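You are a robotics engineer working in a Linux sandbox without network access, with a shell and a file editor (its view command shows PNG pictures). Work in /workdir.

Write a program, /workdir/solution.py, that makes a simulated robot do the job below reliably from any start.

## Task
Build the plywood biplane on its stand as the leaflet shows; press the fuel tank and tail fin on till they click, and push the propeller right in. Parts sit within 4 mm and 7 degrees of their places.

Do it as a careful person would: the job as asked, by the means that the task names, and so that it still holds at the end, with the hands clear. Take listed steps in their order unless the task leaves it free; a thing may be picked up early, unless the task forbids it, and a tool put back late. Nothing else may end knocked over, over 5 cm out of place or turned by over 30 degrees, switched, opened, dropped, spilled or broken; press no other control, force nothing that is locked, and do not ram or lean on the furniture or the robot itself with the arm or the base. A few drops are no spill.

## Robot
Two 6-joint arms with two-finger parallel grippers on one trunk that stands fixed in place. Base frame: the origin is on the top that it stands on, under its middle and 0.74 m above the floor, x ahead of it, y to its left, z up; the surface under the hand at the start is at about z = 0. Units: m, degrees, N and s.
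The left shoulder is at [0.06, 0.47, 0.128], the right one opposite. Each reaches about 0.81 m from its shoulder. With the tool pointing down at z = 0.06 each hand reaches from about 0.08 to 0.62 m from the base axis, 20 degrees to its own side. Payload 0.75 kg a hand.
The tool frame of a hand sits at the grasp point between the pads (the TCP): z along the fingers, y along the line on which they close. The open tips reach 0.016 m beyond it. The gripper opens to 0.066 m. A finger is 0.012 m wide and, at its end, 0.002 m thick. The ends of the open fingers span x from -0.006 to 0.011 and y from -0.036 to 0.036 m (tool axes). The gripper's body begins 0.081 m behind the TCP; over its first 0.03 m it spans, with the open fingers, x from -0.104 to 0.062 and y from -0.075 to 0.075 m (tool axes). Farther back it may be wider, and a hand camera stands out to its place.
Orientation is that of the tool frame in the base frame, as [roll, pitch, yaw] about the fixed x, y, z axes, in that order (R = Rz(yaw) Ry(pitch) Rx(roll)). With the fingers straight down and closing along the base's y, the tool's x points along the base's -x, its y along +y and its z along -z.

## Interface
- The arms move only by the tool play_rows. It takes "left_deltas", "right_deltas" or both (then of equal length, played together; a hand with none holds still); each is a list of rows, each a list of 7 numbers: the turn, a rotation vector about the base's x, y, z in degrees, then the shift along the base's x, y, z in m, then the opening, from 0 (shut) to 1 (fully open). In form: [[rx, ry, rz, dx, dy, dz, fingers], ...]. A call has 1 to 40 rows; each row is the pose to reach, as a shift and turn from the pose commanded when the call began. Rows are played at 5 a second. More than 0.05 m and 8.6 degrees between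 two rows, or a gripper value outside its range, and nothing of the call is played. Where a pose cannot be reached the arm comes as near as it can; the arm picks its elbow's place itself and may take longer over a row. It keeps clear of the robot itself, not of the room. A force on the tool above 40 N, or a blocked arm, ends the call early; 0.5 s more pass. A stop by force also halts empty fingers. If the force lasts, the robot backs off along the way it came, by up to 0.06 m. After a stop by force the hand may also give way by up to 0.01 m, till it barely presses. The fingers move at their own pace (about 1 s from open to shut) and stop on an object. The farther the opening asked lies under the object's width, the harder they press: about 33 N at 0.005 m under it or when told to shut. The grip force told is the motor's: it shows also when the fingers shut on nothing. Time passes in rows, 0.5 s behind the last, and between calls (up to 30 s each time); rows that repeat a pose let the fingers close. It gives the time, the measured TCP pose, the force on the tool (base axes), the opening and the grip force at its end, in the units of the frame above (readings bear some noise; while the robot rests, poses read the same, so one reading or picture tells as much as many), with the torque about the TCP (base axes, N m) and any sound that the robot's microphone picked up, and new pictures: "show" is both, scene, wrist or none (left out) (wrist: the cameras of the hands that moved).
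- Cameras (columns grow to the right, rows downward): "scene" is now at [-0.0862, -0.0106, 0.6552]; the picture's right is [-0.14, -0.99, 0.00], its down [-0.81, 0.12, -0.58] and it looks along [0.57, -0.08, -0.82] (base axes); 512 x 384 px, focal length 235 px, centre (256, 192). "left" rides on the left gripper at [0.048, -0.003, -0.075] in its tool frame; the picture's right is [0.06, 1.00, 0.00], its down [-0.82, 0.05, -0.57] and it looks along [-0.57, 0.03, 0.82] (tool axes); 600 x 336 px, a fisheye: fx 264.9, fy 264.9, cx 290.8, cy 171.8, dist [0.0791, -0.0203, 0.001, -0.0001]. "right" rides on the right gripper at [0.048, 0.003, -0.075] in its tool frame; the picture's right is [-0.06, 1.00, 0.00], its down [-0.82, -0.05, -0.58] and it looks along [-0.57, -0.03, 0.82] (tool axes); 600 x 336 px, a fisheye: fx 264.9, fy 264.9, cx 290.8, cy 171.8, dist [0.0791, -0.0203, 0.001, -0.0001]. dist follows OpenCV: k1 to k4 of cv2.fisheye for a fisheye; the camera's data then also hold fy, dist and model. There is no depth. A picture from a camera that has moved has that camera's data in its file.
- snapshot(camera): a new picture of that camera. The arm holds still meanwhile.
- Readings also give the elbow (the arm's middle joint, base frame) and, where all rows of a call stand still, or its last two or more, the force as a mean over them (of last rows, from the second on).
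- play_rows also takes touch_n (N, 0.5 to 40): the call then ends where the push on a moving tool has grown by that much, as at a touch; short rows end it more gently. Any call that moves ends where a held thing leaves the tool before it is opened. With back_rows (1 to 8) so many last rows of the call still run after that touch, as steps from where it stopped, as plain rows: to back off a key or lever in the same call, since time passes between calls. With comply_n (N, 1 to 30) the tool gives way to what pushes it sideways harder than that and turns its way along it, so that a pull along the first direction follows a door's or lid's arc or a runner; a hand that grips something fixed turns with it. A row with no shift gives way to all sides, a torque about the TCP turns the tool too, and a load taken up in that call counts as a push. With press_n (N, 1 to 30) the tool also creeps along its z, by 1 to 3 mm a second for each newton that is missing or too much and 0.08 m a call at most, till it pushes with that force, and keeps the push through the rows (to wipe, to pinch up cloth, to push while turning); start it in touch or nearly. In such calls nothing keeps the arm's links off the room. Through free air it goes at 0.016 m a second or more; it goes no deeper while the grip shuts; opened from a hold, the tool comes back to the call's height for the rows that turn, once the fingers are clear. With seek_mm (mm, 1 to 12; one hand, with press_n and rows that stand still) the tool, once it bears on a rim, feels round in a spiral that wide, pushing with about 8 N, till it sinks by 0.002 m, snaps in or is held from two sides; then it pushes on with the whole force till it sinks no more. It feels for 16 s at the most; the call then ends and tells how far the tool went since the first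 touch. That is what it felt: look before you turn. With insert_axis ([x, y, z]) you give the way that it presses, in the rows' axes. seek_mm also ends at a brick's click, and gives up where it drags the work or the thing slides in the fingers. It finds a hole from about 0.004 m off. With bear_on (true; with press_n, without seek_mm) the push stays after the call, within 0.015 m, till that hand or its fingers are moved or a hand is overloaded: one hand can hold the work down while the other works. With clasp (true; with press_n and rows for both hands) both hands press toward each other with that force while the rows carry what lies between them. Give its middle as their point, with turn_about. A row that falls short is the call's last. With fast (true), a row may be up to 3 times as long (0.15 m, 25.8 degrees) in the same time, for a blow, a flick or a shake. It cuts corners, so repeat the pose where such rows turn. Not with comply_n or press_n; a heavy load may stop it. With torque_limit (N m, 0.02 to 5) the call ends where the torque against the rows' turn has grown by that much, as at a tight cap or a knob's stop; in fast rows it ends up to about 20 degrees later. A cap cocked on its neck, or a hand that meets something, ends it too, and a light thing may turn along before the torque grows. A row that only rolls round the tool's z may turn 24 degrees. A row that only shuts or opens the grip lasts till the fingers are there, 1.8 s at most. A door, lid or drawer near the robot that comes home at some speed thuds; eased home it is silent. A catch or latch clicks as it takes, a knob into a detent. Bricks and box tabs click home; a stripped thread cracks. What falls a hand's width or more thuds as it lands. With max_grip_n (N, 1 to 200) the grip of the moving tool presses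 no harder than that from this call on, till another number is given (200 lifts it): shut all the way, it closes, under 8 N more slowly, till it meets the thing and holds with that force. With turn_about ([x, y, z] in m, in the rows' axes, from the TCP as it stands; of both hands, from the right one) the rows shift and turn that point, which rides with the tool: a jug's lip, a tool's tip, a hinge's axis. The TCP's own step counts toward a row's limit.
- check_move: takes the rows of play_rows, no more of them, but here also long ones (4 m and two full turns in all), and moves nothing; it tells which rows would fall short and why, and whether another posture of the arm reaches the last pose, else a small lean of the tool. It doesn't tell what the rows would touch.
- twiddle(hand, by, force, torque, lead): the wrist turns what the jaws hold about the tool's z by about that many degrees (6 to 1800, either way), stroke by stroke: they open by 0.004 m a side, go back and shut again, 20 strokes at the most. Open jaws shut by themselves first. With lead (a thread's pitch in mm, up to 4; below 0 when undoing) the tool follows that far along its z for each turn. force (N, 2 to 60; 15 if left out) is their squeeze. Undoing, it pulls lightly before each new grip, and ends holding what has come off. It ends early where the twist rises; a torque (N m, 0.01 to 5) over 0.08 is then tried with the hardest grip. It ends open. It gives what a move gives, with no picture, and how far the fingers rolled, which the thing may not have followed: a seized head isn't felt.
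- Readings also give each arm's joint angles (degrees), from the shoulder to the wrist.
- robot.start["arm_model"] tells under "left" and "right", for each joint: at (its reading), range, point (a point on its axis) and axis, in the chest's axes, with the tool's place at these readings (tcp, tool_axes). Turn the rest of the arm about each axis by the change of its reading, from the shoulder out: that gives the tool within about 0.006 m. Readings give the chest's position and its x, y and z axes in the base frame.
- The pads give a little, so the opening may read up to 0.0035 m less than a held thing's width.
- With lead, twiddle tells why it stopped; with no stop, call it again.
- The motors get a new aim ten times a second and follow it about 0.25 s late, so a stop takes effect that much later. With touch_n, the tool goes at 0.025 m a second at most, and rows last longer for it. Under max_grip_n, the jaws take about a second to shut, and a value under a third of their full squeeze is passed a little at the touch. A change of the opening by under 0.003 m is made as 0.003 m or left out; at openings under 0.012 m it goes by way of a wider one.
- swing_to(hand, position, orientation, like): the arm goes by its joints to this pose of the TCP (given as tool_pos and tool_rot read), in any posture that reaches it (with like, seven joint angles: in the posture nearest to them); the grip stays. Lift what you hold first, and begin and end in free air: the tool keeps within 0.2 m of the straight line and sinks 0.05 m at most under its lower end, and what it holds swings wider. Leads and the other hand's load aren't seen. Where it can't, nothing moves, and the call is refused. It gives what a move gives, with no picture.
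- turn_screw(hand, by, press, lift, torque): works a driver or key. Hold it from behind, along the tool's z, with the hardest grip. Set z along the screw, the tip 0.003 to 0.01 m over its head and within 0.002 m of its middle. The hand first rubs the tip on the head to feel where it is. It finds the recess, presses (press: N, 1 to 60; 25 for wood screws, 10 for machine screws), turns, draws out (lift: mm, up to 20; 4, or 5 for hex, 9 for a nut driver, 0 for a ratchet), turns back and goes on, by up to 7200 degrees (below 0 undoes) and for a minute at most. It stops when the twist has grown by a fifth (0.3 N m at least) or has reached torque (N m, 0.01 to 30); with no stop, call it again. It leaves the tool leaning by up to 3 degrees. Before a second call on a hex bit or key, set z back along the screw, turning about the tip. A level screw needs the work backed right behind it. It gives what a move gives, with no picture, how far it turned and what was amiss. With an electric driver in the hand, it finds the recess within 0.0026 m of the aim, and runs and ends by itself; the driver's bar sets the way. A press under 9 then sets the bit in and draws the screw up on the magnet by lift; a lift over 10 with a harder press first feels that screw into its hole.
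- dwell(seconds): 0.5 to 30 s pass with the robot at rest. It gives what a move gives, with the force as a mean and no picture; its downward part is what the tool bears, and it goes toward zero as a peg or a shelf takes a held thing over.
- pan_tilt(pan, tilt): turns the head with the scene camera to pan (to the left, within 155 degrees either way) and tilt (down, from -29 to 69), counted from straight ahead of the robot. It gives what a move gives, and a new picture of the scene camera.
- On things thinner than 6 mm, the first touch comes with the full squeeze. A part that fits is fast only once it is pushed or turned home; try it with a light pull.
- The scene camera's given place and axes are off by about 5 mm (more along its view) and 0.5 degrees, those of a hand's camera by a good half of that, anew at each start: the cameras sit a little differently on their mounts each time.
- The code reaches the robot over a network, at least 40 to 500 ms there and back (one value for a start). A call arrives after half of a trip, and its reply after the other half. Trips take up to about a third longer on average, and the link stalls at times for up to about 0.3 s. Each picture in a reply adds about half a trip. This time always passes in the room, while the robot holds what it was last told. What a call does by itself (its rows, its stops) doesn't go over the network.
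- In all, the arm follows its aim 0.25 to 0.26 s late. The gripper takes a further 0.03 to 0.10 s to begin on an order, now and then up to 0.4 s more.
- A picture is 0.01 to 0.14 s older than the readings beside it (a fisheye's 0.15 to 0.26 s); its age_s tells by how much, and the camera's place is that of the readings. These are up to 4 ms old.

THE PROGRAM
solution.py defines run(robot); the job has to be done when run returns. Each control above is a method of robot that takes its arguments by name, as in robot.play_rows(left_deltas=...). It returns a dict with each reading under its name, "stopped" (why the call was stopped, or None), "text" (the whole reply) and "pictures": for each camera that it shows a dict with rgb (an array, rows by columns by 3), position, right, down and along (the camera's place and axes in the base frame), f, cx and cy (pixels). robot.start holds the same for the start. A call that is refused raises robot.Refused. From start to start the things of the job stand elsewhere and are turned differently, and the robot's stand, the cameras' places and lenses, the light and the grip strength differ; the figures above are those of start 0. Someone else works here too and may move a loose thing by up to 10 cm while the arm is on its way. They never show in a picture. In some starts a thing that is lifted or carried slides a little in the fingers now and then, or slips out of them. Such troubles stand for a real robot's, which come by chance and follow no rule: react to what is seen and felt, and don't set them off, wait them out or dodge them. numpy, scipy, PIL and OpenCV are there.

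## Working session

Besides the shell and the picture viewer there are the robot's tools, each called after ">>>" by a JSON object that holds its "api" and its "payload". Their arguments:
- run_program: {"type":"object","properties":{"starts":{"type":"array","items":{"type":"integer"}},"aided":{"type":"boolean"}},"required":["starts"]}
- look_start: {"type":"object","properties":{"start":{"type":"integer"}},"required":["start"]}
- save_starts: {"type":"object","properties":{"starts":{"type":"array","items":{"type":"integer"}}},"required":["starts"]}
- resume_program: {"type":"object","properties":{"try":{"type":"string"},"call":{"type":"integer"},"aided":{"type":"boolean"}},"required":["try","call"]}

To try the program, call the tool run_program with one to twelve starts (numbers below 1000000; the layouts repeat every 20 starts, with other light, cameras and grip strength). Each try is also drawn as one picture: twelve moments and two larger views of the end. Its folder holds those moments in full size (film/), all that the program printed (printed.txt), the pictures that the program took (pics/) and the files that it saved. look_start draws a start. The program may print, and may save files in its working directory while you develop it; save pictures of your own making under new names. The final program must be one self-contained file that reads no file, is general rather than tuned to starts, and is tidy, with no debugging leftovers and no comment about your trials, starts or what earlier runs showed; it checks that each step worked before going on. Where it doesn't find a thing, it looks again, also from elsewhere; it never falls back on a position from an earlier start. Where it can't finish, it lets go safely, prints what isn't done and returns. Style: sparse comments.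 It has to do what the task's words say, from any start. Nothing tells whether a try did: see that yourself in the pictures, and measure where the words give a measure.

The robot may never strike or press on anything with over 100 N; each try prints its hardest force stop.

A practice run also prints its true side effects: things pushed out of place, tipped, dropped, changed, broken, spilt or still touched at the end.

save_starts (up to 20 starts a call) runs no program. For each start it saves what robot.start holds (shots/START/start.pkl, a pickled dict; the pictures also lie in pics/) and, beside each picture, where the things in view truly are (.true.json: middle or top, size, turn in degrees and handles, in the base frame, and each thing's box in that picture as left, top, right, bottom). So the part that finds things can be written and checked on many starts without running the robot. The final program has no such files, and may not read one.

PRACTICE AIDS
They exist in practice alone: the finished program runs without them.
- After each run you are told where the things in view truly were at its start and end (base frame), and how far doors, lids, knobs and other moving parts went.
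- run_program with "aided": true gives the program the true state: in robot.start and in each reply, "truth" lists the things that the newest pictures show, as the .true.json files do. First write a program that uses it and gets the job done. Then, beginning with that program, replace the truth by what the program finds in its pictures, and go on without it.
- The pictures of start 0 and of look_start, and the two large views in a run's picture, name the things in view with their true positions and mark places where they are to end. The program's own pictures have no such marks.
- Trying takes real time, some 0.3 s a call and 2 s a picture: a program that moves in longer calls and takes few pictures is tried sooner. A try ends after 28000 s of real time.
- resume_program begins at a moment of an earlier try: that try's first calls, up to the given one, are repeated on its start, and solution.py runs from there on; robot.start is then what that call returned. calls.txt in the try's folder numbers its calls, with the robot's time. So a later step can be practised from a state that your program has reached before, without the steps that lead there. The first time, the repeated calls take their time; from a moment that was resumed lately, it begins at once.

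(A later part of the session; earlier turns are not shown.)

```bash
cd /workdir && export OMP_NUM_THREADS=1 && time python3 tmp/fake.py 7 2>&1 | tail -15; diff -r src_059 src -x __pycache__
```

```text
done 10
diff -r -x __pycache__ src_059/d_world.py src/d_world.py
260c260
<     mat, table, level = np.array(COLOURS['mat'][0], float), None, None
---
>     mat, table, level, proven = np.array(COLOURS['mat'][0], float), None, None, False
295,297c295,305
<     def observe(self, picture, focus=()):
<         """Fits the things in view one by one, the surest first, and then all together."""
<         camera, queue, seen = picture.camera, [], []
---
>     def state(self):
>         return self.cov.copy(), [vars(thing).copy() for thing in self.things]
> 
>     def restore(self, state):
>         self.cov = state[0].copy()
>         for thing, values in zip(self.things, state[1]):
>             vars(thing).update(values)
> 
>     def in_view(self, picture, focus):
>         """The things that a picture should show, the surest to be fitted first."""
>         camera, queue = picture.camera, []
308c316,337
<         before, moved = self.cov.copy(), np.zeros(len(self.cov))
---
>         return [thing for *_, thing in sorted(queue)]
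> 
>     def observe(self, picture, focus=()):
>         """Learns from a picture. A wrong first match misleads all others, so till a camera has had a telling one, each thing has a turn to lead."""
>         camera, queue, results = picture.camera, self.in_view(picture, focus), []
>         start, own, room = self.state(), [t for t in queue if t is camera.parent], [t for t in queue if t is not camera.parent]
>         if camera.proven or not room:
>             return self.match(picture, queue, focus)
>         for k in range(len(room)):
>             self.match(picture, own + room[k:] + room[:k], focus)
>             results.append((sum(t.fit.count * (t.fit.support - .4) for t in room if t.seen), self.state()))
>             self.restore(start)
>         score, best = max(results, key=lambda r: r[0])
>         if score > 120 or focus:
>             self.restore(best)
>         else:
>             self.match(picture, own, focus)
>         camera.proven = score > 120
> 
>     def match(self, picture, queue, focus):
>         """Fits things one by one, and then all together."""
>         camera, seen, before, moved = picture.camera, [], self.cov.copy(), np.zeros(len(self.cov))
315c344
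<         for *_, thing in sorted(queue):
---
>         for thing in queue:
diff -r -x __pycache__ src_059/e_arm.py src/e_arm.py
32c32
<         self.error += x
---
>         self.error = self.error + x
diff -r -x __pycache__ src_059/f_rig.py src/f_rig.py
112a113
>         self.head.proven = True
real	1m9.005s
user	1m2.014s
sys	0m2.410s
```

```bash
cd /workdir && cat src/c_parts.py && rm -f runs/05*_*/state_*.pkl runs/060_*/state_*.pkl runs/061_*/state_*.pkl; df -h . | tail -1
```

```text
from b_geo import *
# ---------------------------------------------------------------- the kit (mm; x along the span, y to the tail, z up)

def rect(w, h, x=0, y=0):
    return [(x - w / 2, y - h / 2), (x + w / 2, y - h / 2), (x + w / 2, y + h / 2), (x - w / 2, y + h / 2)]


def rounded(w, h, r, y=0, steps=3):
    return [(sx * (w / 2 - r) + r * np.cos(a), y + sy * (h / 2 - r) + r * np.sin(a))
            for k, (sx, sy) in enumerate([(1, 1), (-1, 1), (-1, -1), (1, -1)]) for a in (k + np.arange(steps + 1) / steps) * np.pi / 2]


def disc(r, steps, y):
    return [(r * np.cos(a), y + r * np.sin(a)) for a in np.arange(steps) * 2 * np.pi / steps]


def mirrored(half):
    return half + [(-x, y) for x, y in half[::-1] if x]


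def tab(a, b, top):
    return [(a, top - 1.25), (a + 1.25, top), (b - 1.25, top), (b, top - 1.25)]


def block(x, y, z, material='dark'):
    return Hull([(a, b, c) for a in x for b in y for c in z], material)


def wing(span, chord, corner, colour):
    slots = [rect(SLOT, 20), rect(SLOT, 26, 78), rect(SLOT, 26, -78)]
    return Shape(Prism('z', 0, 6, [rounded(span, chord, corner), *slots], colour))


def leaflet(margin):
    front = -96 - margin / 4
    return Shape(Prism('x', -210 - margin, 210 + margin, [[(front, 0), (96, 0), (70, 265), (front + 156, 265)]], 'white', 'white'), step=15 * MM)


def finger(sign):
    blade = [(x, sign * y, z) for x, y, z in [(-.9, 0, 16), (8.9, 0, 16), (8.9, 2, 16), (-.9, 2, 16),
                                              (-19.6, 5.2, -37), (20.8, 5.2, -37), (20.8, 20.4, -37), (-19.6, 20.4, -37)]]
    knuckle = [(x, sign * y, z) for x, z in [(-19, -37), (22, -37), (29, -43), (30, -52), (25, -60), (22, -82), (-22, -82), (-26, -58)] for y in (5.5, 24)]
    shape = Shape(Hull(blade, 'dark', quiet=False), Hull(knuckle, 'dark'))
    shape.crease[:] = False
    return shape


SLOT = 6.3
BLADE = [(0, 0), (5, 1.35), (8.3, 4), (22, 2), (38, 5), (42, 10), (38, 15), (22, 18), (8.3, 16), (5, 18.65), (0, 20)]
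SHAPES = {
    'stand': Shape(Prism('z', 1.8, 20, [rounded(124, 184, 14), rect(24.2, SLOT, 0, -26)], 'green'),
                   Prism('x', -6, 6, [[(60, 20), (82, 20), (77, 82), (65, 82)]], 'green')),
    'wing board': Shape(Prism('z', 0, 16, [rounded(260, 200, 6)], 'grey'),
                        *[block((x - 4, x + 4), y, (16, 25), 'ply')
                          for xs, y in (((-55, 55), (48, 88)), ((-55, 55), (-23, 13)), ((-92, -52), (-89, -63))) for x in xs]),
    'fuselage board': Shape(Prism('z', 0, 16, [rounded(250, 190, 6), rect(24, 6, -66, -48), rect(6, 26, 16.5, -46), rect(6, 26, 54.5, -46)], 'grey'),
                            Prism('x', 76, 90, [[(-40, 16), (-20, 16), (-20, 50), (-26, 50), (-26, 40), (-34, 40), (-34, 50), (-40, 50)]], 'ply', quiet=True),
                            block((93, 105), (-36, -24), (16, 33), 'ply'), block((-54, -34), (49, 55), (16, 29), 'ply'),
                            block((45, 61), (44, 60), (16, 33), 'ply')),
    'leaflet': leaflet(16),
    'undercarriage': Shape(
        Prism('y', -3, 3, [mirrored([(12, 0), (12, 12), (17, 12), (17, 23), (38, 23), (38, 33), (13.4, 46)]), [(-15.4, 31), (15.4, 31), (0, 40.3)]], 'ply'),
        Prism('z', 46, 52, [rounded(30, 36, 3.2, steps=2)], 'ply'),
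        Prism('x', -3, 3, [[(-10, 52), *tab(-10, 10, 71), (10, 52)]], 'ply'),
        *[Prism('x', x, x + 6, [disc(15, 20, 28)], 'dark', 'dark') for x in (38, -44)],
        *[Prism('x', x, x + 2, [disc(5, 8, 28)], 'red', quiet=True) for x in (44, -46)]),
    'lower wing': wing(204, 42, 17, 'yellow'),
    'upper wing': wing(240, 48, 20.5, 'red'),
    'fuselage': Shape(
        Prism('x', -9.25, 9.25, [[(-83.5, 28.7), (-72.8, 34.7), (-2.9, 34.7), (1.1, 25.7), (17.1, 25.7), (21.1, 32.7), (49.2, 25.7), (83.2, 25.7),
                                  (83.2, 16), (58, 16), (1.5, 0), (-61.5, 0), (-74.8, 2), (-83.5, 9.8)]], 'red'),
        Prism('x', -3, 3, [[(-50.5, 34.7), (-45, 51.9), (-38.9, 51.9), *tab(-38.9, -18.9, 70), (-18.9, 51.9), (-12.8, 51.9), (-7.2, 34.7)]], 'ply'),
        Prism('x', -3, 3, [[(60.1, 25.7), *tab(60.1, 76.1, 43.7), (76.1, 25.7)]], 'ply')),
    'strut': Shape(Prism('x', -3, 3, [mirrored([(11.8, 0), (13, 1.2), (13, 6), (18, 6), (18, 16.5), (6, 32), (18, 47.5), (18, 58), (13, 58), (13, 62.8), (11.8, 64)]),
                                      [(-10, 51.8), (10, 51.8), (0, 37)], [(-10, 12.2), (10, 12.2), (0, 27)]], 'ply')),
    'tailplane': Shape(Prism('z', 0, 6, [mirrored([(9.2, -17), (40, -1), (44, 7), (40, 17)]), rect(SLOT, 16)], 'yellow')),
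    'tank': Shape(Prism('z', 0, 12.8, [rounded(20, 36, 6.5), rect(SLOT, 20)], 'blue', 'blue')),
    'fin': Shape(Prism('z', 0, 12.9, [rounded(16, 28, 3, -1.2, 2), rect(SLOT, 16, 0, -1.2)], 'white', 'white'),
                 Prism('x', -3, 3, [[(-13.9, 12.9), (1.9, 41), (10.9, 42.8), (15.8, 35.8), (12.7, 12.9)]], 'white', 'white')),
    'propeller': Shape(Prism('y', -11.5, -5.5, [mirrored(BLADE)], 'blade', 'blade'), Prism('y', -5.5, 17, [disc(2.8, 12, 10)], 'brass', 'brass'),
                       Hull([(x, y, z) for r, y in ((8, -11.5), (7, -14), (3, -17.5)) for x, z in disc(r, 10, 10)], 'red')),
}
FINGERS, PAD = (finger(1), finger(-1)), np.array([4, 0, 12]) * MM
PALM = Shape(block((-26, 26), (-76, 76), (-112, -81)), block((-30, 30), (-30, 30), (-200, -112)),
             block((-105, -26), (-26, 26), (-135, -72)), block((26, 63), (-14, 14), (-95, -76)), step=8 * MM)
/dev/vda        252G   34G   48G  42% /
```

```bash
cd /workdir && cat src/g_plan.py
```

```text
from f_rig import *
# ---------------------------------------------------------------- grips

class Part:
    """Where a part goes on the stand, on what, and how; and where it can be gripped.

    Its mouth is the middle of the joint's leading face, of the given size; it slides on by its depth.
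    A site is (axis along which the fingers close, width, middle, cost of fitting the part with that grip).
    Its spot is (point, axes along which the fingertips may be open, opening) for pressing it down.
    """

    def __init__(self, place, on, depth, mouth, size, male, spot, sites, alike=(pose(),), axes=np.eye(3)):
        self.place, self.depth, self.size = pose(p=np.array(place) * MM), depth * MM, np.array(size) * MM
        self.mouth, self.on, self.male, self.sites, self.alike = pose(axes, np.array(mouth) * MM), on, male, sites, alike
        self.out, self.spot = axes[:, 2], spot


def wing_sites(chord):
    return ([(Y, chord, (x, 0, z), abs(x) / 20 + abs(z - 3) / 4) for x in (0, -25, 25, -55, 55) for z in (.7, 3, 5.3)]
            + [(Z, 6, (15, y * (chord / 2 - 7), 3), 12) for y in (-1, 1)])


def likes(height=None, ends=True):
    """The turns that leave a part looking the same: end for end, and upside down."""
    return [A @ B for A in (pose(), pose(rz(np.pi)))[:1 + ends] for B in [pose()] + ([pose(ry(np.pi), height * MM * Z)] if height else [])]


PARTS = {
    'undercarriage': Part((0, -26, 8), 'stand', 12, (0, 0, 0), (24, 6), True, ((0, 0, 71), (X, Y), 0),
                          [(X, 6, (0, 0, 60), 0), (Y, 20, (0, 0, 60), .5), (X, 30, (0, 0, 49), .3), (Y, 36, (0, 0, 49), .3),
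                           (Y, 6, (0, 0, 20), 1), (Y, 6, (23, 0, 30), 2), (Y, 6, (-23, 0, 30), 2)], likes()),
    'lower wing': Part((0, -26, 60), 'undercarriage', 19, (0, 0, 0), (6, 19), False, ((0, 0, 6), (X,), 18), wing_sites(42), likes(6)),
    'fuselage': Part((0, 2.9, 66), 'undercarriage', 13, (0, -28.9, 0), (6, 19), False, ((0, 9, 25.7), (X, Y), 0),
                     [(X, 18.5, (0, y, z), abs(y + 25) / 25) for y, z in ((-62, 22), (-29, 24), (-10, 22), (10, 17), (35, 20))]
                     + [(X, 6, (0, -28.9, 46), .7), (Y, 20, (0, -28.9, 60), 6), (Z, 34.7, (0, -60, 17.3), 12)]),
    'strut': Part((78, -26, 60), 'lower wing', 6, (0, 0, 0), (6, 25), True, ((0, 0, 64), (Y,), 0),
                  [(X, 6, (0, 0, 54), .5), (Y, 36, (0, 0, 52), .3), (X, 6, (0, 0, 32), 0), (Y, 36, (0, 0, 12), .3), (X, 6, (0, 0, 10), 3)], likes(64)),
    'upper wing': Part((0, -26, 118), 'fuselage', 18, (0, 0, 0), (6, 19), False, ((0, 0, 6), (X,), 22), wing_sites(48), likes(6)),
    'tank': Part((0, -26, 124), 'fuselage', 12, (0, 0, 0), (6, 19), False, ((0, 0, 12.8), (Y,), 26),
                 [(X, 20, (0, y, z), abs(y) / 9) for y in (0, -9, 9) for z in (4.3, 8.5)] + [(Y, 36, (0, 0, z), .3) for z in (4.3, 8.5)]
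                 + [(Z, 12.8, (0, y, 6.4), 9) for y in (-12, 12)], likes(12.8)),
    'tailplane': Part((0, 71, 91.7), 'fuselage', 18, (0, 0, 0), (6, 15), False, ((0, 0, 6), (X,), 16),
                      [(Y, 34, (0, 0, z), 0) for z in (.7, 5.3)] + [(Z, 6, (x, 9, 3), 3) for x in (-28, 28)], likes(6, False)),
    'fin': Part((0, 72.2, 97.7), 'fuselage', 12, (0, -1.2, 0), (6, 15), False, ((0, -1.2, 12.9), (X,), 7.5),
                [(X, 6, (0, 2, 21.5), 0), (Y, 28, (0, -1.2, 8.5), .3), (X, 16, (0, -1.2, 8.5), .3), (X, 6, (0, 7, 33), 1)]),
    'propeller': Part((0, -75, 76), 'fuselage', 22, (0, 17, 10), (5, 5), True, ((0, -8.5, 17), (X,), 54),
                      [(Y, 6, (x, -8.5, 10), abs(x) / 12 - 1.5) for x in (-19, 19, -32, 32)] + [(Z, 16, (x, -8.5, 10), 1) for x in (-22, 22)]
                      + [(Z, 15, (0, -12.5, 10), 1)], likes(20, False), rx(np.pi / 2)),
}
SNAPPING = 'tank', 'fin'


class Grip:
    """A pose of the tool in a part's frame."""

    def __init__(self, T, width, cost, margin=16 * MM, askew=0):
        self.T, self.width, self.cost, self.askew = T, width, cost, askew
        self.opening = min(width + margin, WIDEST)


def backed(T, distance):
    return T @ pose(p=-distance * Z)


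def grounded(name, start, grip, height):
    """The tool's pose for a grip on a loose part; fingertips that come near its underside are set at this height over it."""
    T = start @ grip.T
    low = min(apply(B, s.corners)[:, 2].min() for s, B in hand(T, grip.opening)[:2]) - apply(start, SHAPES[name].corners)[:, 2].min()
    return shifted(T, (height - low) * Z * (abs(low) < 3.5 * MM))


@functools.cache
def grips(name, tight=False):
    """The grips on a part. Those for tight places open less, and may be askew."""
    found, body = [], [(SHAPES[name], pose())]
    for (axis, width, middle, cost), angle, sign in itertools.product(PARTS[name].sites, range(-165, 181, 15), (1, -1)):
        approach = turn(axis * angle * DEG) @ (X if axis[2] else -Z)
        frame = pose(np.c_[np.cross(sign * axis, approach), sign * axis, approach], np.array(middle) * MM)
        if gap(hand(frame @ pose(p=-PAD), (width + 5) * MM), body, 2 * MM) >= 1.5 * MM:
            for askew in (0, -8, 8) if tight else (0,):
                grip = Grip(frame @ pose(rx(askew * DEG)) @ pose(p=-PAD), width * MM, cost, (8 if tight else 16) * MM, abs(askew))
                if gap(hand(grip.T, grip.opening)[:2] + hand(backed(grip.T, 12 * MM), grip.opening)[:2], body, 2 * MM) >= 1.5 * MM:
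                    found.append(grip)
    return found


def awkwardness(q):
    a = q / DEG
    return (max(55 - a[2], 0) / 25) ** 2 + (max(a[2] - 140, 0) / 20) ** 2 + (a[3] / 130) ** 2 + (max(35 - a[4], a[4] - 105, 0) / 18) ** 2 + (a[5] / 160) ** 4


def strain(arm, poses):
    """How awkward these poses are, one after the other; infinite if the arm can't take them."""
    qs = np.array([ik(arm.side, T) for T in poses])
    if not reachable(qs) or np.ptp(qs, axis=0).max() > 60 * DEG:
        return np.inf
    return max(awkwardness(q) for q in qs)


def tilted(part, corner, amount):
    """The part's pose, in its own frame, with one corner of the joint leading."""
    angles = np.where(part.size < 10 * MM, 10, 6) * corner * amount * DEG * (.7 if part is PARTS['upper wing'] else 1)
    pivot = part.mouth @ pose(p=np.r_[corner * part.size / 2, 0])
    return pivot @ pose(turn([-angles[1], angles[0], 0])) @ inv(pivot)


CORNERS = np.array([(1, 1), (-1, -1), (1, -1), (-1, 1)])


class Planner:
    """Chooses arms and grips that take a part from where it is to its place."""

    def __init__(self, rig, thing, goal, obstacles=None):
        self.rig, self.thing, self.start, self.goal, self.part = rig, thing, thing.pose(), goal, PARTS[thing.name]
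        self.obstacles = obstacles or rig.world.bodies(thing, *rig.arms)
        self.slack = 2.5 * MM * (thing.parent in rig.arms and not obstacles)
        if thing.parent is None:
            # A loose part that seems sunk into what it lies on is taken to lie on top.
            above = min(apply(self.start, thing.shape.corners), key=lambda corner: corner[2]) + 4 * MM * Z
            self.start = shifted(self.start, max(4 * MM - cast(self.obstacles, above, -Z[None])[0][0], 0) * Z)

    def cramp(self, arm, poses, width, least):
        room = .008
        for T in poses:
            room = self.rig.room(arm, ik(arm.side, T), self.obstacles, room, width)
            if room < least - self.slack:
                return np.inf
        return (1 - room / .008) ** 2 * 2

    def picking(self, arm, grip):
        T = self.start @ grip.T
        cost = np.inf if T[2, 2] > .05 else strain(arm, [T, backed(T, .05), shifted(T, .04 * Z)]) * .6 + (1 + T[2, 2]) * 1.5
        if cost == np.inf:
            return cost
        if self.thing.parent in (None, *self.rig.arms):
            T = grounded(self.thing.name, self.start, grip, 2 * MM)
        return cost + self.cramp(arm, [T, backed(T, .02), backed(T, .05)], grip.opening, 1.2 * MM)

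    def blinded(self, arm, grip, poses):
        """The cost of something coming close to the camera, or between it and the part."""
        eyes = np.array([apply(T, arm.camera.T[:3, 3]) for T in poses])
        cost = 7 * (1 - min(shape.nearest(apply(inv(B), eyes), .04) for shape, B in self.obstacles) / .04)
        for eye, T in zip(eyes, poses) if cost else ():
            rays = apply(T @ inv(grip.T), self.thing.shape.skin[::7]) - eye
            cost += 8 * (cast(self.obstacles, eye - 4 * MM * Z, rays / norm(rays, axis=1)[:, None])[0] < .05).mean()
        return cost

    def surroundings(self):
        points = np.vstack([apply(B, shape.skin) for shape, B in self.obstacles])
        points = points[norm(points - apply(self.goal @ self.part.mouth, self.part.depth * Z), axis=1) < .035]
        return points[::len(points) // 40 + 1]

    def hidden(self, arm, T, width):
        """The share of what lies round the joint that is behind the fingers or outside the picture."""
        view = T @ arm.camera.T
        far = norm(self.surroundings - view[:3, 3], axis=1)
        rays = (self.surroundings - view[:3, 3]) / far[:, None]
        outside = (abs(rays @ view[:3, :2]) > [.82, .55]).any(1)
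        return (outside | (cast(hand(T, width)[:2], view[:3, 3], rays, False)[0] < far)).sum() / max(len(far), 1)

    def corners(self, arm, grip, goal):
        entry = goal @ pose(p=self.part.out * self.part.depth)
        found = []
        for corner in CORNERS:
            T = entry @ tilted(self.part, corner, 1) @ grip.T
            # Feeling upward for the hole in the nose would lift the model out of its joints.
            cost = strain(arm, [T, goal @ grip.T, shifted(T, goal[:3, :3] @ self.part.out * .02)]) + 3 * (self.part.mouth[2, :2] @ corner > .5)
            if cost < np.inf:
                found.append((cost + self.cramp(arm, [T], grip.width, 2 * MM) + self.blinded(arm, grip, [T, goal @ grip.T]), corner))
        return sorted((f for f in found if f[0] < np.inf), key=lambda f: f[0])

    def seating(self, arm, grip, alike):
        """The cost of fitting the part with this grip, turned as one of its likes."""
        T = self.goal @ alike @ grip.T
        if T[2, 2] > .05 or strain(arm, [T, backed(T, .04)]) == np.inf:
            return np.inf
        hovering = shifted(T, self.goal[:3, :3] @ self.part.out * (self.part.depth + 4 * MM))
        cost = grip.cost + (1 + T[2, 2]) * 3 + 10 * max(self.hidden(arm, hovering, grip.width) - .3, 0)
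        cost += self.cramp(arm, [T], grip.width + 5 * MM, .5 * MM)
        cost += cost < np.inf and self.cramp(arm, [backed(T, .015), backed(T, .04)], grip.width + 10 * MM, 2 * MM)
        corners = self.corners(arm, Grip(alike @ grip.T, grip.width, 0), self.goal) if cost < np.inf else []
        return cost + corners[0][0] + .2 * (4 - len(corners)) if corners else np.inf

    def best_seating(self, arm, grip):
        # A part is kept the way up that it came; the tank clicks no other way.
        flip = np.inf if self.thing.name in SNAPPING else 20 * self.thing.sided
        return min(((self.seating(arm, grip, alike) + (flip if alike[2, 2] < 0 else 0), alike) for alike in self.part.alike), key=lambda s: s[0])

    @staticmethod
    def apart(first, second):
        """Whether two hands can hold the part together, and come and go."""
        a, b = first.T, second.T
        if a[:3, 2] @ b[:3, 2] > .5:
            return False
        holding = hand(a, first.width), hand(b, second.width)
        moving = [hand(g.T, g.width + .012) + hand(backed(g.T, .02), g.width + .012) for g in (first, second)]
        return all(gap(x, y, .006) >= .005 for x, y in ((moving[0], holding[1]), (moving[1], holding[0])))

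    def meeting(self, giver, first, second):
        """A pose of the part at which one hand can pass it to the other."""
        taker, rng = self.rig.other(giver), self.rig.rng
        across = unit(first.T[:3, 2] - second.T[:3, 2]) * (1 if giver.side == 'right' else -1)
        base = turn(unit(np.cross(across, Y)) * np.arccos(np.clip(across @ Y, -1, 1)))
        middle, options = (first.T[:3, 3] + second.T[:3, 3]) / 2, []
        for _ in range(500):
            R = turn(rng.normal(size=3) * .35) @ ry(rng.uniform(-np.pi, np.pi)) @ base
            spot = rng.uniform([.12, -.25, .07], [.42, .25, .26])
            H = pose(R, spot - R @ middle)
            cost = strain(giver, [H @ first.T, backed(H @ first.T, .04)])
            cost += cost < np.inf and strain(taker, [H @ second.T, backed(H @ second.T, .05)])
            if cost < np.inf:
                options.append((cost * .5 + spot[2] * 6 + 1.5 * np.exp(-(norm(spot[:2] - self.goal[:2, 3]) / .13) ** 2), H))
        for cost, H in sorted(options, key=lambda o: o[0])[:60]:
            qs = [ik(giver.side, H @ first.T), ik(taker.side, H @ second.T)]
            if all(self.rig.room(arm, ik(arm.side, T), self.obstacles, .021, WIDEST, load, q) > .02 for arm, T, load, q in (
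                    (giver, H @ first.T, (self.thing.shape, inv(first.T)), None), (giver, backed(H @ first.T, .05), None, qs[1]),
                    (taker, H @ second.T, None, None), (taker, backed(H @ second.T, .05), None, qs[0]))):
                return cost, H
        return np.inf, None

    def picks(self, tight, avoid=(), among=None):
        """The ways to pick the part up as (cost, arm, grip), the best first."""
        self.rig.boldness = 6 * MM * tight
        found = [(self.picking(arm, grip) + grip.askew / 8 + avoid.count((arm, grip)), arm, grip)
                 for arm in self.rig.arms if arm.held in (None, self.thing) for grip in among or grips(self.thing.name, tight)]
        return sorted((f for f in found if f[0] < np.inf), key=lambda f: f[0])

    def pinches(self):
        """Some rough grips, wherever the fingers can span the part, as (arm, grip)."""
        skin, centre, found = apply(self.start, self.thing.shape.skin), self.thing.centre(), []
        for point, yaw in itertools.product([centre, *(.2 * centre + .8 * skin[::len(skin) // 24])], np.arange(0, 360, 15) * DEG):
            local = (skin - point) @ rz(yaw)
            halves = [local[abs(local[:, 0] - x) < 4 * MM] for x in (-4 * MM, 4 * MM)]
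            if all(map(len, halves)):
                lows, highs = np.array([h.min(0) for h in halves]), np.array([h.max(0) for h in halves])
                span, skew = highs[:, 1].max() - lows[:, 1].min(), np.ptp(lows[:, 1]) + np.ptp(highs[:, 1])
                middle = point + rz(yaw) @ [0, lows[:, 1].min() + span / 2, lows[:, 2].min() + 7 * MM]
                for arm, lean in itertools.product(self.rig.arms, range(-60, 61, 20)) if span < .057 else ():
                    T = pose(rz(yaw) @ DOWN @ ry(lean * DEG), middle) @ pose(p=-PAD)
                    cost = norm(middle - centre) / .01 + span / .02 + skew / .002 + abs(lean) / 30 + strain(arm, [T])
                    found.append((cost, arm, Grip(inv(self.start) @ T, span, 20, 9 * MM, 12)))
        return list(itertools.islice(((arm, grip) for _, arm, grip in sorted(found, key=lambda f: f[0]) if self.picking(arm, grip) < np.inf
                                      and gap(hand(grip.T, grip.opening), [(self.thing.shape, pose())], MM) >= MM), 12))

    def ends(self):
        found = [(self.best_seating(arm, grip)[0], arm, grip) for arm in self.rig.arms for grip in grips(self.thing.name)]
        return [f for f in found if f[0] < np.inf]

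    def plan(self, starts):
        """The least cost from one of the starts on, and a list of (arm, grip, where that grip is taken)."""
        plans = [(cost + self.best_seating(arm, grip)[0], [(arm, grip, None)]) for cost, arm, grip in starts]
        best = min(plans, key=lambda p: p[0], default=(np.inf, None))
        if best[0] > 7 and starts:
            pairs = sorted(((a[0] + b[0] + 3, a, b) for a in starts for b in self.ends if a[1] is not b[1]), key=lambda p: p[0])
            tried = 0
            for cost, (_, giver, first), (_, taker, second) in pairs[:1500]:
                if cost + 1.5 > best[0] or tried > 25:
                    break
                if self.apart(first, second):
                    tried += 1
                    extra, H = self.meeting(giver, first, second)
                    if cost + extra < best[0]:
                        best = cost + extra, [(giver, first, None), (taker, second, H)]
        return best if best[0] < np.inf else (np.inf, None)
```

>>> {"api": "run_program", "payload": {"starts": [401,402,403,404,405,406,407,408,409,410,411,412]}}

```text
start 401: the program ran to its end; ended at 863 s after 424 calls; force stops 0; side effects: none; picture: runs/063_start401/film.png
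truly, at the start (base frame, m): biplane stand middle [0.328, 0.07, 0.041], turned -101.0 degrees; undercarriage middle [0.294, -0.165, 0.04], turned -83.0 degrees; lower wing middle [0.33, 0.356, 0.028], turned -94.0 degrees; fuselage middle [0.167, -0.164, 0.035], turned -166.0 degrees; wing strut middle [0.307, -0.246, 0.036], turned -83.0 degrees; wing strut middle [0.312, -0.284, 0.036], turned -83.0 degrees; upper wing middle [0.403, 0.35, 0.028], turned -94.0 degrees; tailplane middle [0.265, 0.433, 0.028], turned -94.0 degrees; propeller middle [0.333, -0.318, 0.043], turned 7.0 degrees; fuel tank middle [0.194, 0.308, 0.007], turned 14.0 degrees; tail fin middle [0.17, 0.223, 0.006], turned -116.0 degrees; wing parts board middle [0.335, 0.355, 0.013], turned -94.0 degrees; fuselage parts board middle [0.351, -0.224, 0.025], turned -83.0 degrees; biplane leaflet middle [0.602, 0.048, 0.133], turned -93.0 degrees
truly, at the end (base frame, m): biplane stand middle [0.326, 0.066, 0.041], turned -100.0 degrees; undercarriage middle [0.3, 0.07, 0.043], turned -100.0 degrees; lower wing middle [0.3, 0.07, 0.063], turned -99.0 degrees; fuselage middle [0.328, 0.066, 0.101], turned -99.0 degrees; wing strut middle [0.288, -0.007, 0.092], turned -99.0 degrees; wing strut middle [0.311, 0.147, 0.092], turned -99.0 degrees; upper wing middle [0.3, 0.07, 0.121], turned -98.0 degrees; tailplane middle [0.396, 0.056, 0.095], turned -99.0 degrees; propeller middle [0.251, 0.077, 0.086], turned -99.0 degrees; fuel tank middle [0.3, 0.07, 0.131], turned 82.0 degrees; tail fin middle [0.397, 0.056, 0.12], turned -99.0 degrees; wing parts board middle [0.335, 0.355, 0.013], turned -94.0 degrees; fuselage parts board middle [0.35, -0.225, 0.025], turned -83.0 degrees; biplane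 leaflet middle [0.602, 0.048, 0.133], turned -93.0 degrees
done 10

start 402: the program ran to its end; ended at 1290 s after 511 calls; force stops 0; side effects: none; picture: runs/063_start402/film.png
truly, at the start (base frame, m): biplane stand middle [0.299, 0.051, 0.041], turned 159.0 degrees; undercarriage middle [0.118, -0.034, 0.036], turned -122.0 degrees; lower wing middle [0.281, 0.391, 0.028], turned -93.0 degrees; fuselage middle [0.322, -0.239, 0.051], turned -178.0 degrees; wing strut middle [0.225, -0.273, 0.036], turned -88.0 degrees; wing strut middle [0.226, -0.311, 0.036], turned -88.0 degrees; upper wing middle [0.354, 0.388, 0.028], turned -93.0 degrees; tailplane middle [0.213, 0.467, 0.028], turned -93.0 degrees; propeller middle [0.243, -0.347, 0.043], turned 2.0 degrees; fuel tank middle [0.168, 0.298, 0.015], turned -94.0 degrees; tail fin middle [0.166, 0.157, 0.006], turned 32.0 degrees; biplane leaflet middle [0.524, 0.098, 0.133], turned -93.0 degrees; wing parts board middle [0.286, 0.391, 0.013], turned -93.0 degrees; fuselage parts board middle [0.27, -0.256, 0.025], turned -88.0 degrees
truly, at the end (base frame, m): biplane stand middle [0.298, 0.05, 0.041], turned 159.0 degrees; undercarriage middle [0.307, 0.075, 0.043], turned 159.0 degrees; lower wing middle [0.307, 0.075, 0.063], turned -22.0 degrees; fuselage middle [0.297, 0.048, 0.101], turned 160.0 degrees; wing strut middle [0.234, 0.103, 0.092], turned -21.0 degrees; wing strut middle [0.379, 0.046, 0.092], turned -22.0 degrees; upper wing middle [0.307, 0.074, 0.121], turned -22.0 degrees; tailplane middle [0.273, -0.016, 0.095], turned 160.0 degrees; propeller middle [0.324, 0.121, 0.086], turned 160.0 degrees; fuel tank middle [0.307, 0.075, 0.131], turned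 -20.0 degrees; tail fin middle [0.273, -0.018, 0.12], turned 160.0 degrees; wing parts board middle [0.286, 0.391, 0.013], turned -93.0 degrees; fuselage parts board middle [0.27, -0.256, 0.025], turned -88.0 degrees; biplane leaflet middle [0.524, 0.098, 0.133], turned -93.0 degrees
done 10

start 403: the program ran to its end; ended at 1647 s after 558 calls; force stops 0; side effects: none; picture: runs/063_start403/film.png
truly, at the start (base frame, m): biplane stand middle [0.305, 0.044, 0.041], turned 93.0 degrees; undercarriage middle [0.153, -0.343, 0.036], turned 90.0 degrees; lower wing middle [0.27, 0.344, 0.028], turned -108.0 degrees; fuselage middle [0.14, -0.102, 0.035], turned 177.0 degrees; wing strut middle [0.24, -0.277, 0.036], turned -91.0 degrees; wing strut middle [0.24, -0.315, 0.036], turned -91.0 degrees; upper wing middle [0.339, 0.322, 0.028], turned -108.0 degrees; tailplane middle [0.224, 0.435, 0.028], turned -108.0 degrees; propeller middle [0.256, -0.351, 0.043], turned -1.0 degrees; fuel tank middle [0.157, 0.367, 0.007], turned 52.0 degrees; tail fin middle [0.21, 0.198, 0.006], turned 143.0 degrees; wing parts board middle [0.274, 0.343, 0.013], turned -108.0 degrees; biplane leaflet middle [0.546, 0.076, 0.133], turned -92.0 degrees; fuselage parts board middle [0.287, -0.261, 0.025], turned -91.0 degrees
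truly, at the end (base frame, m): biplane stand middle [0.302, 0.04, 0.041], turned 91.0 degrees; undercarriage middle [0.328, 0.04, 0.043], turned -89.0 degrees; lower wing middle [0.328, 0.04, 0.063], turned -88.0 degrees; fuselage middle [0.3, 0.039, 0.101], turned 92.0 degrees; wing strut middle [0.326, 0.121, 0.092], turned 92.0 degrees; wing strut middle [0.421, 0.013, 0.003], turned 86.0 degrees; upper wing middle [0.423, 0.046, 0.009], turned -93.0 degrees; tailplane middle [0.224, 0.435, 0.028], turned -108.0 degrees; propeller middle [0.255, -0.352, 0.043], turned -1.0 degrees; fuel tank middle [0.157, 0.367, 0.007], turned 52.0 degrees; tail fin middle [0.21, 0.198, 0.006], turned 143.0 degrees; wing parts board middle [0.274, 0.343, 0.013], turned -108.0 degrees; fuselage parts board middle [0.286, -0.261, 0.025], turned -91.0 degrees; biplane leaflet middle [0.546, 0.076, 0.133], turned -92.0 degrees
earch, part, 3)
    ~~~~~~~~~~~~^^^^^^^^^^^^^^^^^^^^^^
  File "/workdir/src/i_job.py", line 689, in persist
    raise Trouble('giving up on the %s' % thing.name)
a_kin.Trouble: giving up on the strut

done 4

start 404: the program ran to its end; ended at 1036 s after 439 calls; force stops 0; side effects: none; picture: runs/063_start404/film.png
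truly, at the start (base frame, m): biplane stand middle [0.248, -0.054, 0.041], turned -91.0 degrees; undercarriage middle [0.252, -0.292, 0.04], turned -86.0 degrees; lower wing middle [0.291, 0.18, 0.028], turned -86.0 degrees; fuselage middle [0.251, -0.171, 0.035], turned -72.0 degrees; wing strut middle [0.26, -0.374, 0.036], turned -86.0 degrees; wing strut middle [0.262, -0.412, 0.036], turned -86.0 degrees; upper wing middle [0.364, 0.185, 0.028], turned -86.0 degrees; tailplane middle [0.216, 0.248, 0.028], turned -86.0 degrees; propeller middle [0.281, -0.447, 0.043], turned 4.0 degrees; fuel tank middle [0.222, 0.154, 0.023], turned 4.0 degrees; tail fin middle [0.127, 0.126, 0.006], turned -52.0 degrees; wing parts board middle [0.296, 0.18, 0.013], turned -86.0 degrees; biplane leaflet middle [0.568, -0.005, 0.133], turned -89.0 degrees; fuselage parts board middle [0.304, -0.355, 0.025], turned -86.0 degrees
truly, at the end (base frame, m): biplane stand middle [0.248, -0.056, 0.041], turned -90.0 degrees; undercarriage middle [0.222, -0.056, 0.043], turned -90.0 degrees; lower wing middle [0.222, -0.056, 0.063], turned -89.0 degrees; fuselage middle [0.25, -0.055, 0.101], turned -90.0 degrees; wing strut middle [0.223, -0.134, 0.092], turned -89.0 degrees; wing strut middle [0.22, 0.022, 0.092], turned -89.0 degrees; upper wing middle [0.222, -0.055, 0.121], turned -89.0 degrees; tailplane middle [0.319, -0.056, 0.095], turned -90.0 degrees; propeller middle [0.172, -0.056, 0.086], turned -90.0 degrees; fuel tank middle [0.222, -0.055, 0.131], turned -90.0 degrees; tail fin middle [0.32, -0.055, 0.12], turned -90.0 degrees; fuselage parts board middle [0.304, -0.355, 0.025], turned -86.0 degrees; wing parts board middle [0.296, 0.18, 0.013], turned -86.0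 degrees; biplane leaflet middle [0.568, -0.005, 0.133], turned -89.0 degrees
done 10

start 405: the program ran to its end; ended at 2362 s after 1014 calls; force stops 0; side effects: none; picture: runs/063_start405/film.png
truly, at the start (base frame, m): biplane stand middle [0.318, -0.022, 0.041], turned 159.0 degrees; undercarriage middle [0.301, -0.227, 0.04], turned -95.0 degrees; lower wing middle [0.341, 0.3, 0.028], turned -91.0 degrees; fuselage middle [0.396, -0.286, 0.051], turned 175.0 degrees; wing strut middle [0.296, -0.309, 0.036], turned -95.0 degrees; wing strut middle [0.292, -0.346, 0.036], turned -95.0 degrees; upper wing middle [0.414, 0.298, 0.028], turned -91.0 degrees; tailplane middle [0.272, 0.374, 0.028], turned -91.0 degrees; propeller middle [0.305, -0.384, 0.043], turned -5.0 degrees; fuel tank middle [0.274, 0.211, 0.023], turned -106.0 degrees; tail fin middle [0.363, 0.132, 0.006], turned -140.0 degrees; wing parts board middle [0.346, 0.3, 0.013], turned -91.0 degrees; biplane leaflet middle [0.585, 0.051, 0.133], turned -86.0 degrees; fuselage parts board middle [0.343, -0.297, 0.025], turned -95.0 degrees
truly, at the end (base frame, m): biplane stand middle [0.318, -0.017, 0.041], turned 160.0 degrees; undercarriage middle [0.327, 0.007, 0.043], turned -20.0 degrees; lower wing middle [0.327, 0.007, 0.063], turned -19.0 degrees; fuselage middle [0.317, -0.019, 0.101], turned 159.0 degrees; wing strut middle [0.253, 0.033, 0.092], turned -19.0 degrees; wing strut middle [0.4, -0.018, 0.092], turned -19.0 degrees; upper wing middle [0.327, 0.007, 0.121], turned -19.0 degrees; tailplane middle [0.293, -0.084, 0.095], turned 160.0 degrees; propeller middle [0.344, 0.054, 0.086], turned 161.0 degrees; fuel tank middle [0.327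, 0.007, 0.131], turned 159.0 degrees; tail fin middle [0.292, -0.085, 0.12], turned 159.0 degrees; fuselage parts board middle [0.34, -0.298, 0.025], turned -95.0 degrees; wing parts board middle [0.359, 0.344, 0.013], turned -101.0 degrees; biplane leaflet middle [0.585, 0.051, 0.133], turned -86.0 degrees
done 10

start 406: the program ran to its end; ended at 1455 s after 611 calls; force stops 0; side effects: none; picture: runs/063_start406/film.png
truly, at the start (base frame, m): biplane stand middle [0.301, 0.059, 0.041], turned -69.0 degrees; undercarriage middle [0.055, -0.098, 0.036], turned 94.0 degrees; lower wing middle [0.332, 0.326, 0.028], turned -94.0 degrees; fuselage middle [0.372, -0.19, 0.051], turned -164.0 degrees; wing strut middle [0.286, -0.246, 0.036], turned -74.0 degrees; wing strut middle [0.296, -0.283, 0.036], turned -74.0 degrees; upper wing middle [0.405, 0.321, 0.028], turned -94.0 degrees; tailplane middle [0.266, 0.402, 0.028], turned -94.0 degrees; propeller middle [0.321, -0.314, 0.043], turned 16.0 degrees; fuel tank middle [0.189, 0.376, 0.007], turned 151.0 degrees; tail fin middle [0.196, 0.222, 0.009], turned -152.0 degrees; fuselage parts board middle [0.326, -0.219, 0.025], turned -74.0 degrees; biplane leaflet middle [0.598, 0.067, 0.133], turned -95.0 degrees; wing parts board middle [0.337, 0.325, 0.013], turned -94.0 degrees
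truly, at the end (base frame, m): biplane stand middle [0.3, 0.058, 0.041], turned -70.0 degrees; undercarriage middle [0.275, 0.049, 0.043], turned -70.0 degrees; lower wing middle [0.275, 0.048, 0.063], turned -70.0 degrees; fuselage middle [0.302, 0.059, 0.101], turned -70.0 degrees; wing strut middle [0.302, -0.025, 0.092], turned 110.0 degrees; wing strut middle [0.249, 0.122, 0.092], turned -70.0 degrees; upper wing middle [0.275, 0.049, 0.121], turned -70.0 degrees; tailplane middle [0.366, 0.082, 0.095], turned -70.0 degrees; propeller middle [0.229, 0.031, 0.086], turned 110.0 degrees; fuel tank middle [0.275, 0.049, 0.131], turned 111.0 degrees; tail fin middle [0.368, 0.083, 0.12], turned -70.0 degrees; wing parts board middle [0.337, 0.325, 0.013], turned -94.0 degrees; fuselage parts board middle [0.325, -0.219, 0.025], turned -75.0 degrees; biplane leaflet middle [0.598, 0.067, 0.133], turned -95.0 degrees
done 10

start 407: the program ran to its end; ended at 1126 s after 498 calls; force stops 0; side effects: none; picture: runs/063_start407/film.png
truly, at the start (base frame, m): biplane stand middle [0.286, 0.019, 0.041], turned -26.0 degrees; undercarriage middle [0.305, -0.179, 0.04], turned -93.0 degrees; lower wing middle [0.333, 0.362, 0.028], turned -85.0 degrees; fuselage middle [0.402, -0.235, 0.051], turned 177.0 degrees; wing strut middle [0.302, -0.261, 0.036], turned -93.0 degrees; wing strut middle [0.3, -0.299, 0.036], turned -93.0 degrees; upper wing middle [0.406, 0.369, 0.028], turned -85.0 degrees; tailplane middle [0.256, 0.427, 0.028], turned -85.0 degrees; propeller middle [0.314, -0.336, 0.043], turned -3.0 degrees; fuel tank middle [0.191, 0.33, 0.007], turned 92.0 degrees; tail fin middle [0.155, 0.189, 0.006], turned 44.0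 degrees; fuselage parts board middle [0.349, -0.248, 0.025], turned -93.0 degrees; biplane leaflet middle [0.596, 0.088, 0.133], turned -92.0 degrees; wing parts board middle [0.338, 0.362, 0.013], turned -85.0 degrees
truly, at the end (base frame, m): biplane stand middle [0.288, 0.02, 0.041], turned -26.0 degrees; undercarriage middle [0.276, -0.004, 0.043], turned -26.0 degrees; lower wing middle [0.276, -0.003, 0.063], turned -26.0 degrees; fuselage middle [0.289, 0.022, 0.101], turned -27.0 degrees; wing strut middle [0.346, -0.037, 0.092], turned -26.0 degrees; wing strut middle [0.206, 0.03, 0.092], turned -26.0 degrees; upper wing middle [0.276, -0.003, 0.121], turned -26.0 degrees; tailplane middle [0.32, 0.083, 0.095], turned -27.0 degrees; propeller middle [0.253, -0.048, 0.086], turned -27.0 degrees; fuel tank middle [0.276, -0.004, 0.131], turned -27.0 degrees; tail fin middle [0.32, 0.084, 0.12], turned -28.0 degrees; wing parts board middle [0.338, 0.362, 0.013], turned -85.0 degrees; fuselage parts board middle [0.348, -0.248, 0.025], turned -93.0 degrees; biplane leaflet middle [0.596, 0.088, 0.133], turned -92.0 degrees
done 10

start 408: the program ran to its end; ended at 1134 s after 540 calls; force stops 0; side effects: none; picture: runs/063_start408/film.png
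truly, at the start (base frame, m): biplane stand middle [0.333, -0.012, 0.041], turned -83.0 degrees; undercarriage middle [0.125, -0.224, 0.036], turned -71.0 degrees; lower wing middle [0.318, 0.303, 0.028], turned -94.0 degrees; fuselage middle [0.16, -0.117, 0.035], turned 93.0 degrees; wing strut middle [0.279, -0.296, 0.036], turned -87.0 degrees; wing strut middle [0.281, -0.334, 0.036], turned -87.0 degrees; upper wing middle [0.391, 0.297, 0.028], turned -94.0 degrees; tailplane middle [0.253, 0.38, 0.028], turned -94.0 degrees; propeller middle [0.3, -0.37, 0.043], turned 3.0 degrees; fuel tank middle [0.277, 0.158, 0.01], turned 87.0 degrees; tail fin middle [0.158, 0.111, 0.006], turned 142.0 degrees; fuselage parts board middle [0.324, -0.278, 0.025], turned -87.0 degrees; wing parts board middle [0.323, 0.302, 0.013], turned -94.0 degrees; biplane leaflet middle [0.584, -0.013, 0.133], turned -80.0 degrees
truly, at the end (base frame, m): biplane stand middle [0.333, -0.014, 0.041], turned -83.0 degrees; undercarriage middle [0.307, -0.017, 0.043], turned -83.0 degrees; lower wing middle [0.307, -0.017, 0.063], turned -83.0 degrees; fuselage middle [0.335, -0.013, 0.101], turned -82.0 degrees; wing strut middle [0.316, -0.095, 0.092], turned -83.0 degrees; wing strut middle [0.298, 0.06, 0.092], turned -83.0 degrees; upper wing middle [0.307, -0.017, 0.121], turned -83.0 degrees; tailplane middle [0.403, -0.004, 0.095], turned -82.0 degrees; propeller middle [0.258, -0.024, 0.086], turned -84.0 degrees; fuel tank middle [0.307, -0.017, 0.131], turned 98.0 degrees; tail fin middle [0.405, -0.004, 0.12], turned -82.0 degrees; wing parts board middle [0.323, 0.302, 0.013], turned -94.0 degrees; fuselage parts board middle [0.323, -0.278, 0.025], turned -87.0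 degrees; biplane leaflet middle [0.584, -0.013, 0.133], turned -80.0 degrees
done 10

start 409: the program ran to its end; ended at 1065 s after 473 calls; force stops 0; side effects: none; picture: runs/063_start409/film.png
truly, at the start (base frame, m): biplane stand middle [0.295, -0.093, 0.041], turned -166.0 degrees; undercarriage middle [0.28, -0.281, 0.04], turned -93.0 degrees; lower wing middle [0.274, 0.274, 0.028], turned -66.0 degrees; fuselage middle [0.377, -0.336, 0.051], turned 177.0 degrees; wing strut middle [0.278, -0.363, 0.036], turned -93.0 degrees; wing strut middle [0.276, -0.401, 0.036], turned -93.0 degrees; upper wing middle [0.34, 0.304, 0.028], turned -66.0 degrees; tailplane middle [0.179, 0.311, 0.028], turned -66.0 degrees; propeller middle [0.291, -0.438, 0.043], turned -3.0 degrees; fuel tank middle [0.359, 0.067, 0.007], turned 67.0 degrees; tail fin middle [0.242, 0.053, 0.006], turned 68.0 degrees; fuselage parts board middle [0.325, -0.349, 0.025], turned -93.0 degrees; wing parts board middle [0.278, 0.276, 0.013], turned -66.0 degrees; biplane leaflet middle [0.59, -0.08, 0.133], turned -86.0 degrees
truly, at the end (base frame, m): biplane stand middle [0.295, -0.094, 0.041], turned -166.0 degrees; undercarriage middle [0.289, -0.068, 0.043], turned 14.0 degrees; lower wing middle [0.289, -0.069, 0.063], turned -167.0 degrees; fuselage middle [0.295, -0.096, 0.101], turned -166.0 degrees; wing strut middle [0.213, -0.086, 0.092], turned 14.0 degrees; wing strut middle [0.364, -0.05, 0.092], turned -166.0 degrees; upper wing middle [0.289, -0.068, 0.121], turned -166.0 degrees; tailplane middle [0.312, -0.163, 0.095], turned -167.0 degrees; propeller middle [0.277, -0.02, 0.086], turned -166.0 degrees; fuel tank middle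 [0.289, -0.068, 0.131], turned 13.0 degrees; tail fin middle [0.312, -0.164, 0.12], turned -166.0 degrees; fuselage parts board middle [0.324, -0.349, 0.025], turned -93.0 degrees; wing parts board middle [0.278, 0.276, 0.013], turned -66.0 degrees; biplane leaflet middle [0.59, -0.08, 0.133], turned -86.0 degrees
done 10

start 410: the program ran to its end; ended at 1302 s after 488 calls; force stops 0; side effects: none; picture: runs/063_start410/film.png
truly, at the start (base frame, m): biplane stand middle [0.301, -0.08, 0.041], turned -122.0 degrees; undercarriage middle [0.302, -0.284, 0.04], turned -91.0 degrees; lower wing middle [0.327, 0.207, 0.028], turned -95.0 degrees; fuselage middle [0.358, -0.539, 0.035], turned -101.0 degrees; wing strut middle [0.302, -0.366, 0.036], turned -91.0 degrees; wing strut middle [0.301, -0.404, 0.036], turned -91.0 degrees; upper wing middle [0.4, 0.201, 0.028], turned -95.0 degrees; tailplane middle [0.262, 0.284, 0.028], turned -95.0 degrees; propeller middle [0.316, -0.441, 0.043], turned -1.0 degrees; fuel tank middle [0.161, 0.301, 0.007], turned 143.0 degrees; tail fin middle [0.177, 0.168, 0.006], turned 131.0 degrees; fuselage parts board middle [0.348, -0.351, 0.025], turned -91.0 degrees; wing parts board middle [0.332, 0.207, 0.013], turned -95.0 degrees; biplane leaflet middle [0.576, -0.014, 0.133], turned -89.0 degrees
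truly, at the end (base frame, m): biplane stand middle [0.3, -0.081, 0.041], turned -121.0 degrees; undercarriage middle [0.278, -0.067, 0.043], turned 59.0 degrees; lower wing middle [0.279, -0.067, 0.063], turned -122.0 degrees; fuselage middle [0.303, -0.082, 0.101], turned -122.0 degrees; wing strut middle [0.237, -0.133, 0.092], turned 58.0 degrees; wing strut middle [0.32, -0.001, 0.092], turned -122.0 degrees; upper wing middle [0.279, -0.067, 0.121], turned -122.0 degrees; tailplane middle [0.361, -0.118, 0.095], turned -120.0 degrees; propeller middle [0.236, -0.041, 0.086], turned -122.0 degrees; fuel tank middle [0.278, -0.067, 0.131], turned -122.0 degrees; tail fin middle [0.362, -0.119, 0.12], turned -122.0 degrees; fuselage parts board middle [0.348, -0.351, 0.025], turned -91.0 degrees; wing parts board middle [0.332, 0.207, 0.013], turned -95.0 degrees; biplane leaflet middle [0.576, -0.014, 0.133], turned -89.0 degrees
done 10

start 411: the program ran to its end; ended at 3624 s after 1083 calls; force stops 0; side effects: plane strut1 on the floor; picture: runs/063_start411/film.png
truly, at the start (base frame, m): biplane stand middle [0.25, -0.059, 0.041], turned 41.0 degrees; undercarriage middle [0.237, -0.274, 0.04], turned -89.0 degrees; lower wing middle [0.278, 0.279, 0.028], turned -89.0 degrees; fuselage middle [0.122, -0.28, 0.035], turned -22.0 degrees; wing strut middle [0.241, -0.356, 0.036], turned -89.0 degrees; wing strut middle [0.241, -0.394, 0.036], turned -89.0 degrees; upper wing middle [0.351, 0.28, 0.028], turned -89.0 degrees; tailplane middle [0.206, 0.35, 0.028], turned -89.0 degrees; propeller middle [0.258, -0.43, 0.043], turned 1.0 degrees; fuel tank middle [0.11, 0.3, 0.007], turned -13.0 degrees; tail fin middle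 [0.133, 0.154, 0.006], turned -50.0 degrees; fuselage parts board middle [0.286, -0.339, 0.025], turned -89.0 degrees; biplane leaflet middle [0.52, -0.042, 0.133], turned -86.0 degrees; wing parts board middle [0.283, 0.279, 0.013], turned -89.0 degrees
truly, at the end (base frame, m): biplane stand middle [0.246, -0.058, 0.041], turned 41.0 degrees; undercarriage middle [0.263, -0.078, 0.043], turned 41.0 degrees; lower wing middle [0.264, -0.078, 0.063], turned 41.0 degrees; fuselage middle [0.245, -0.057, 0.101], turned 41.0 degrees; wing strut middle [0.323, -0.027, 0.092], turned 40.0 degrees; upper wing middle [0.121, -0.222, 0.12], turned 100.0 degrees; tailplane middle [0.206, 0.35, 0.028], turned -89.0 degrees; propeller middle [0.258, -0.43, 0.043], turned 1.0 degrees; fuel tank middle [0.11, 0.3, 0.007], turned -13.0 degrees; tail fin middle [0.133, 0.154, 0.006], turned -50.0 degrees; fuselage parts board middle [0.286, -0.339, 0.025], turned -89.0 degrees; wing parts board middle [0.283, 0.279, 0.013], turned -89.0 degrees; biplane leaflet middle [0.521, -0.042, 0.133], turned -86.0 degrees
ist(self.fit, thing)
    ~~~~~~~~~~~~^^^^^^^^^^^^^^^^^
  File "/workdir/src/i_job.py", line 689, in persist
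    raise Trouble('giving up on the %s' % thing.name)
a_kin.Trouble: giving up on the strut

done 4

start 412: the program ran to its end; ended at 911 s after 409 calls; force stops 0; side effects: none; picture: runs/063_start412/film.png
truly, at the start (base frame, m): biplane stand middle [0.292, 0.022, 0.041], turned 15.0 degrees; undercarriage middle [0.288, -0.18, 0.04], turned -87.0 degrees; lower wing middle [0.336, 0.332, 0.028], turned -92.0 degrees; fuselage middle [0.391, -0.225, 0.051], turned -177.0 degrees; wing strut middle [0.295, -0.262, 0.036], turned -87.0 degrees; wing strut middle [0.297, -0.3, 0.036], turned -87.0 degrees; upper wing middle [0.409, 0.33, 0.028], turned -92.0 degrees; tailplane middle [0.267, 0.406, 0.028], turned -92.0 degrees; propeller middle [0.315, -0.336, 0.043], turned 3.0 degrees; fuel tank middle [0.197, 0.368, 0.007], turned -17.0 degrees; tail fin middle [0.231, 0.185, 0.006], turned 16.0 degrees; fuselage parts board middle [0.34, -0.244, 0.025], turned -87.0 degrees; wing parts board middle [0.341, 0.332, 0.013], turned -92.0 degrees; biplane leaflet middle [0.591, 0.094, 0.133], turned -96.0 degrees
truly, at the end (base frame, m): biplane stand middle [0.291, 0.019, 0.041], turned 14.0 degrees; undercarriage middle [0.297, -0.006, 0.043], turned 14.0 degrees; lower wing middle [0.297, -0.007, 0.063], turned 15.0 degrees; fuselage middle [0.29, 0.021, 0.101], turned 14.0 degrees; wing strut middle [0.373, 0.013, 0.092], turned 15.0 degrees; wing strut middle [0.222, -0.027, 0.092], turned -165.0 degrees; upper wing middle [0.297, -0.006, 0.121], turned 15.0 degrees; tailplane middle [0.274, 0.088, 0.095], turned 14.0 degrees; propeller middle [0.309, -0.055, 0.086], turned 15.0 degrees; fuel tank middle [0.297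, -0.006, 0.131], turned -167.0 degrees; tail fin middle [0.274, 0.089, 0.12], turned 14.0 degrees; wing parts board middle [0.341, 0.332, 0.013], turned -92.0 degrees; fuselage parts board middle [0.338, -0.245, 0.025], turned -87.0 degrees; biplane leaflet middle [0.591, 0.094, 0.133], turned -96.0 degrees
done 10
```

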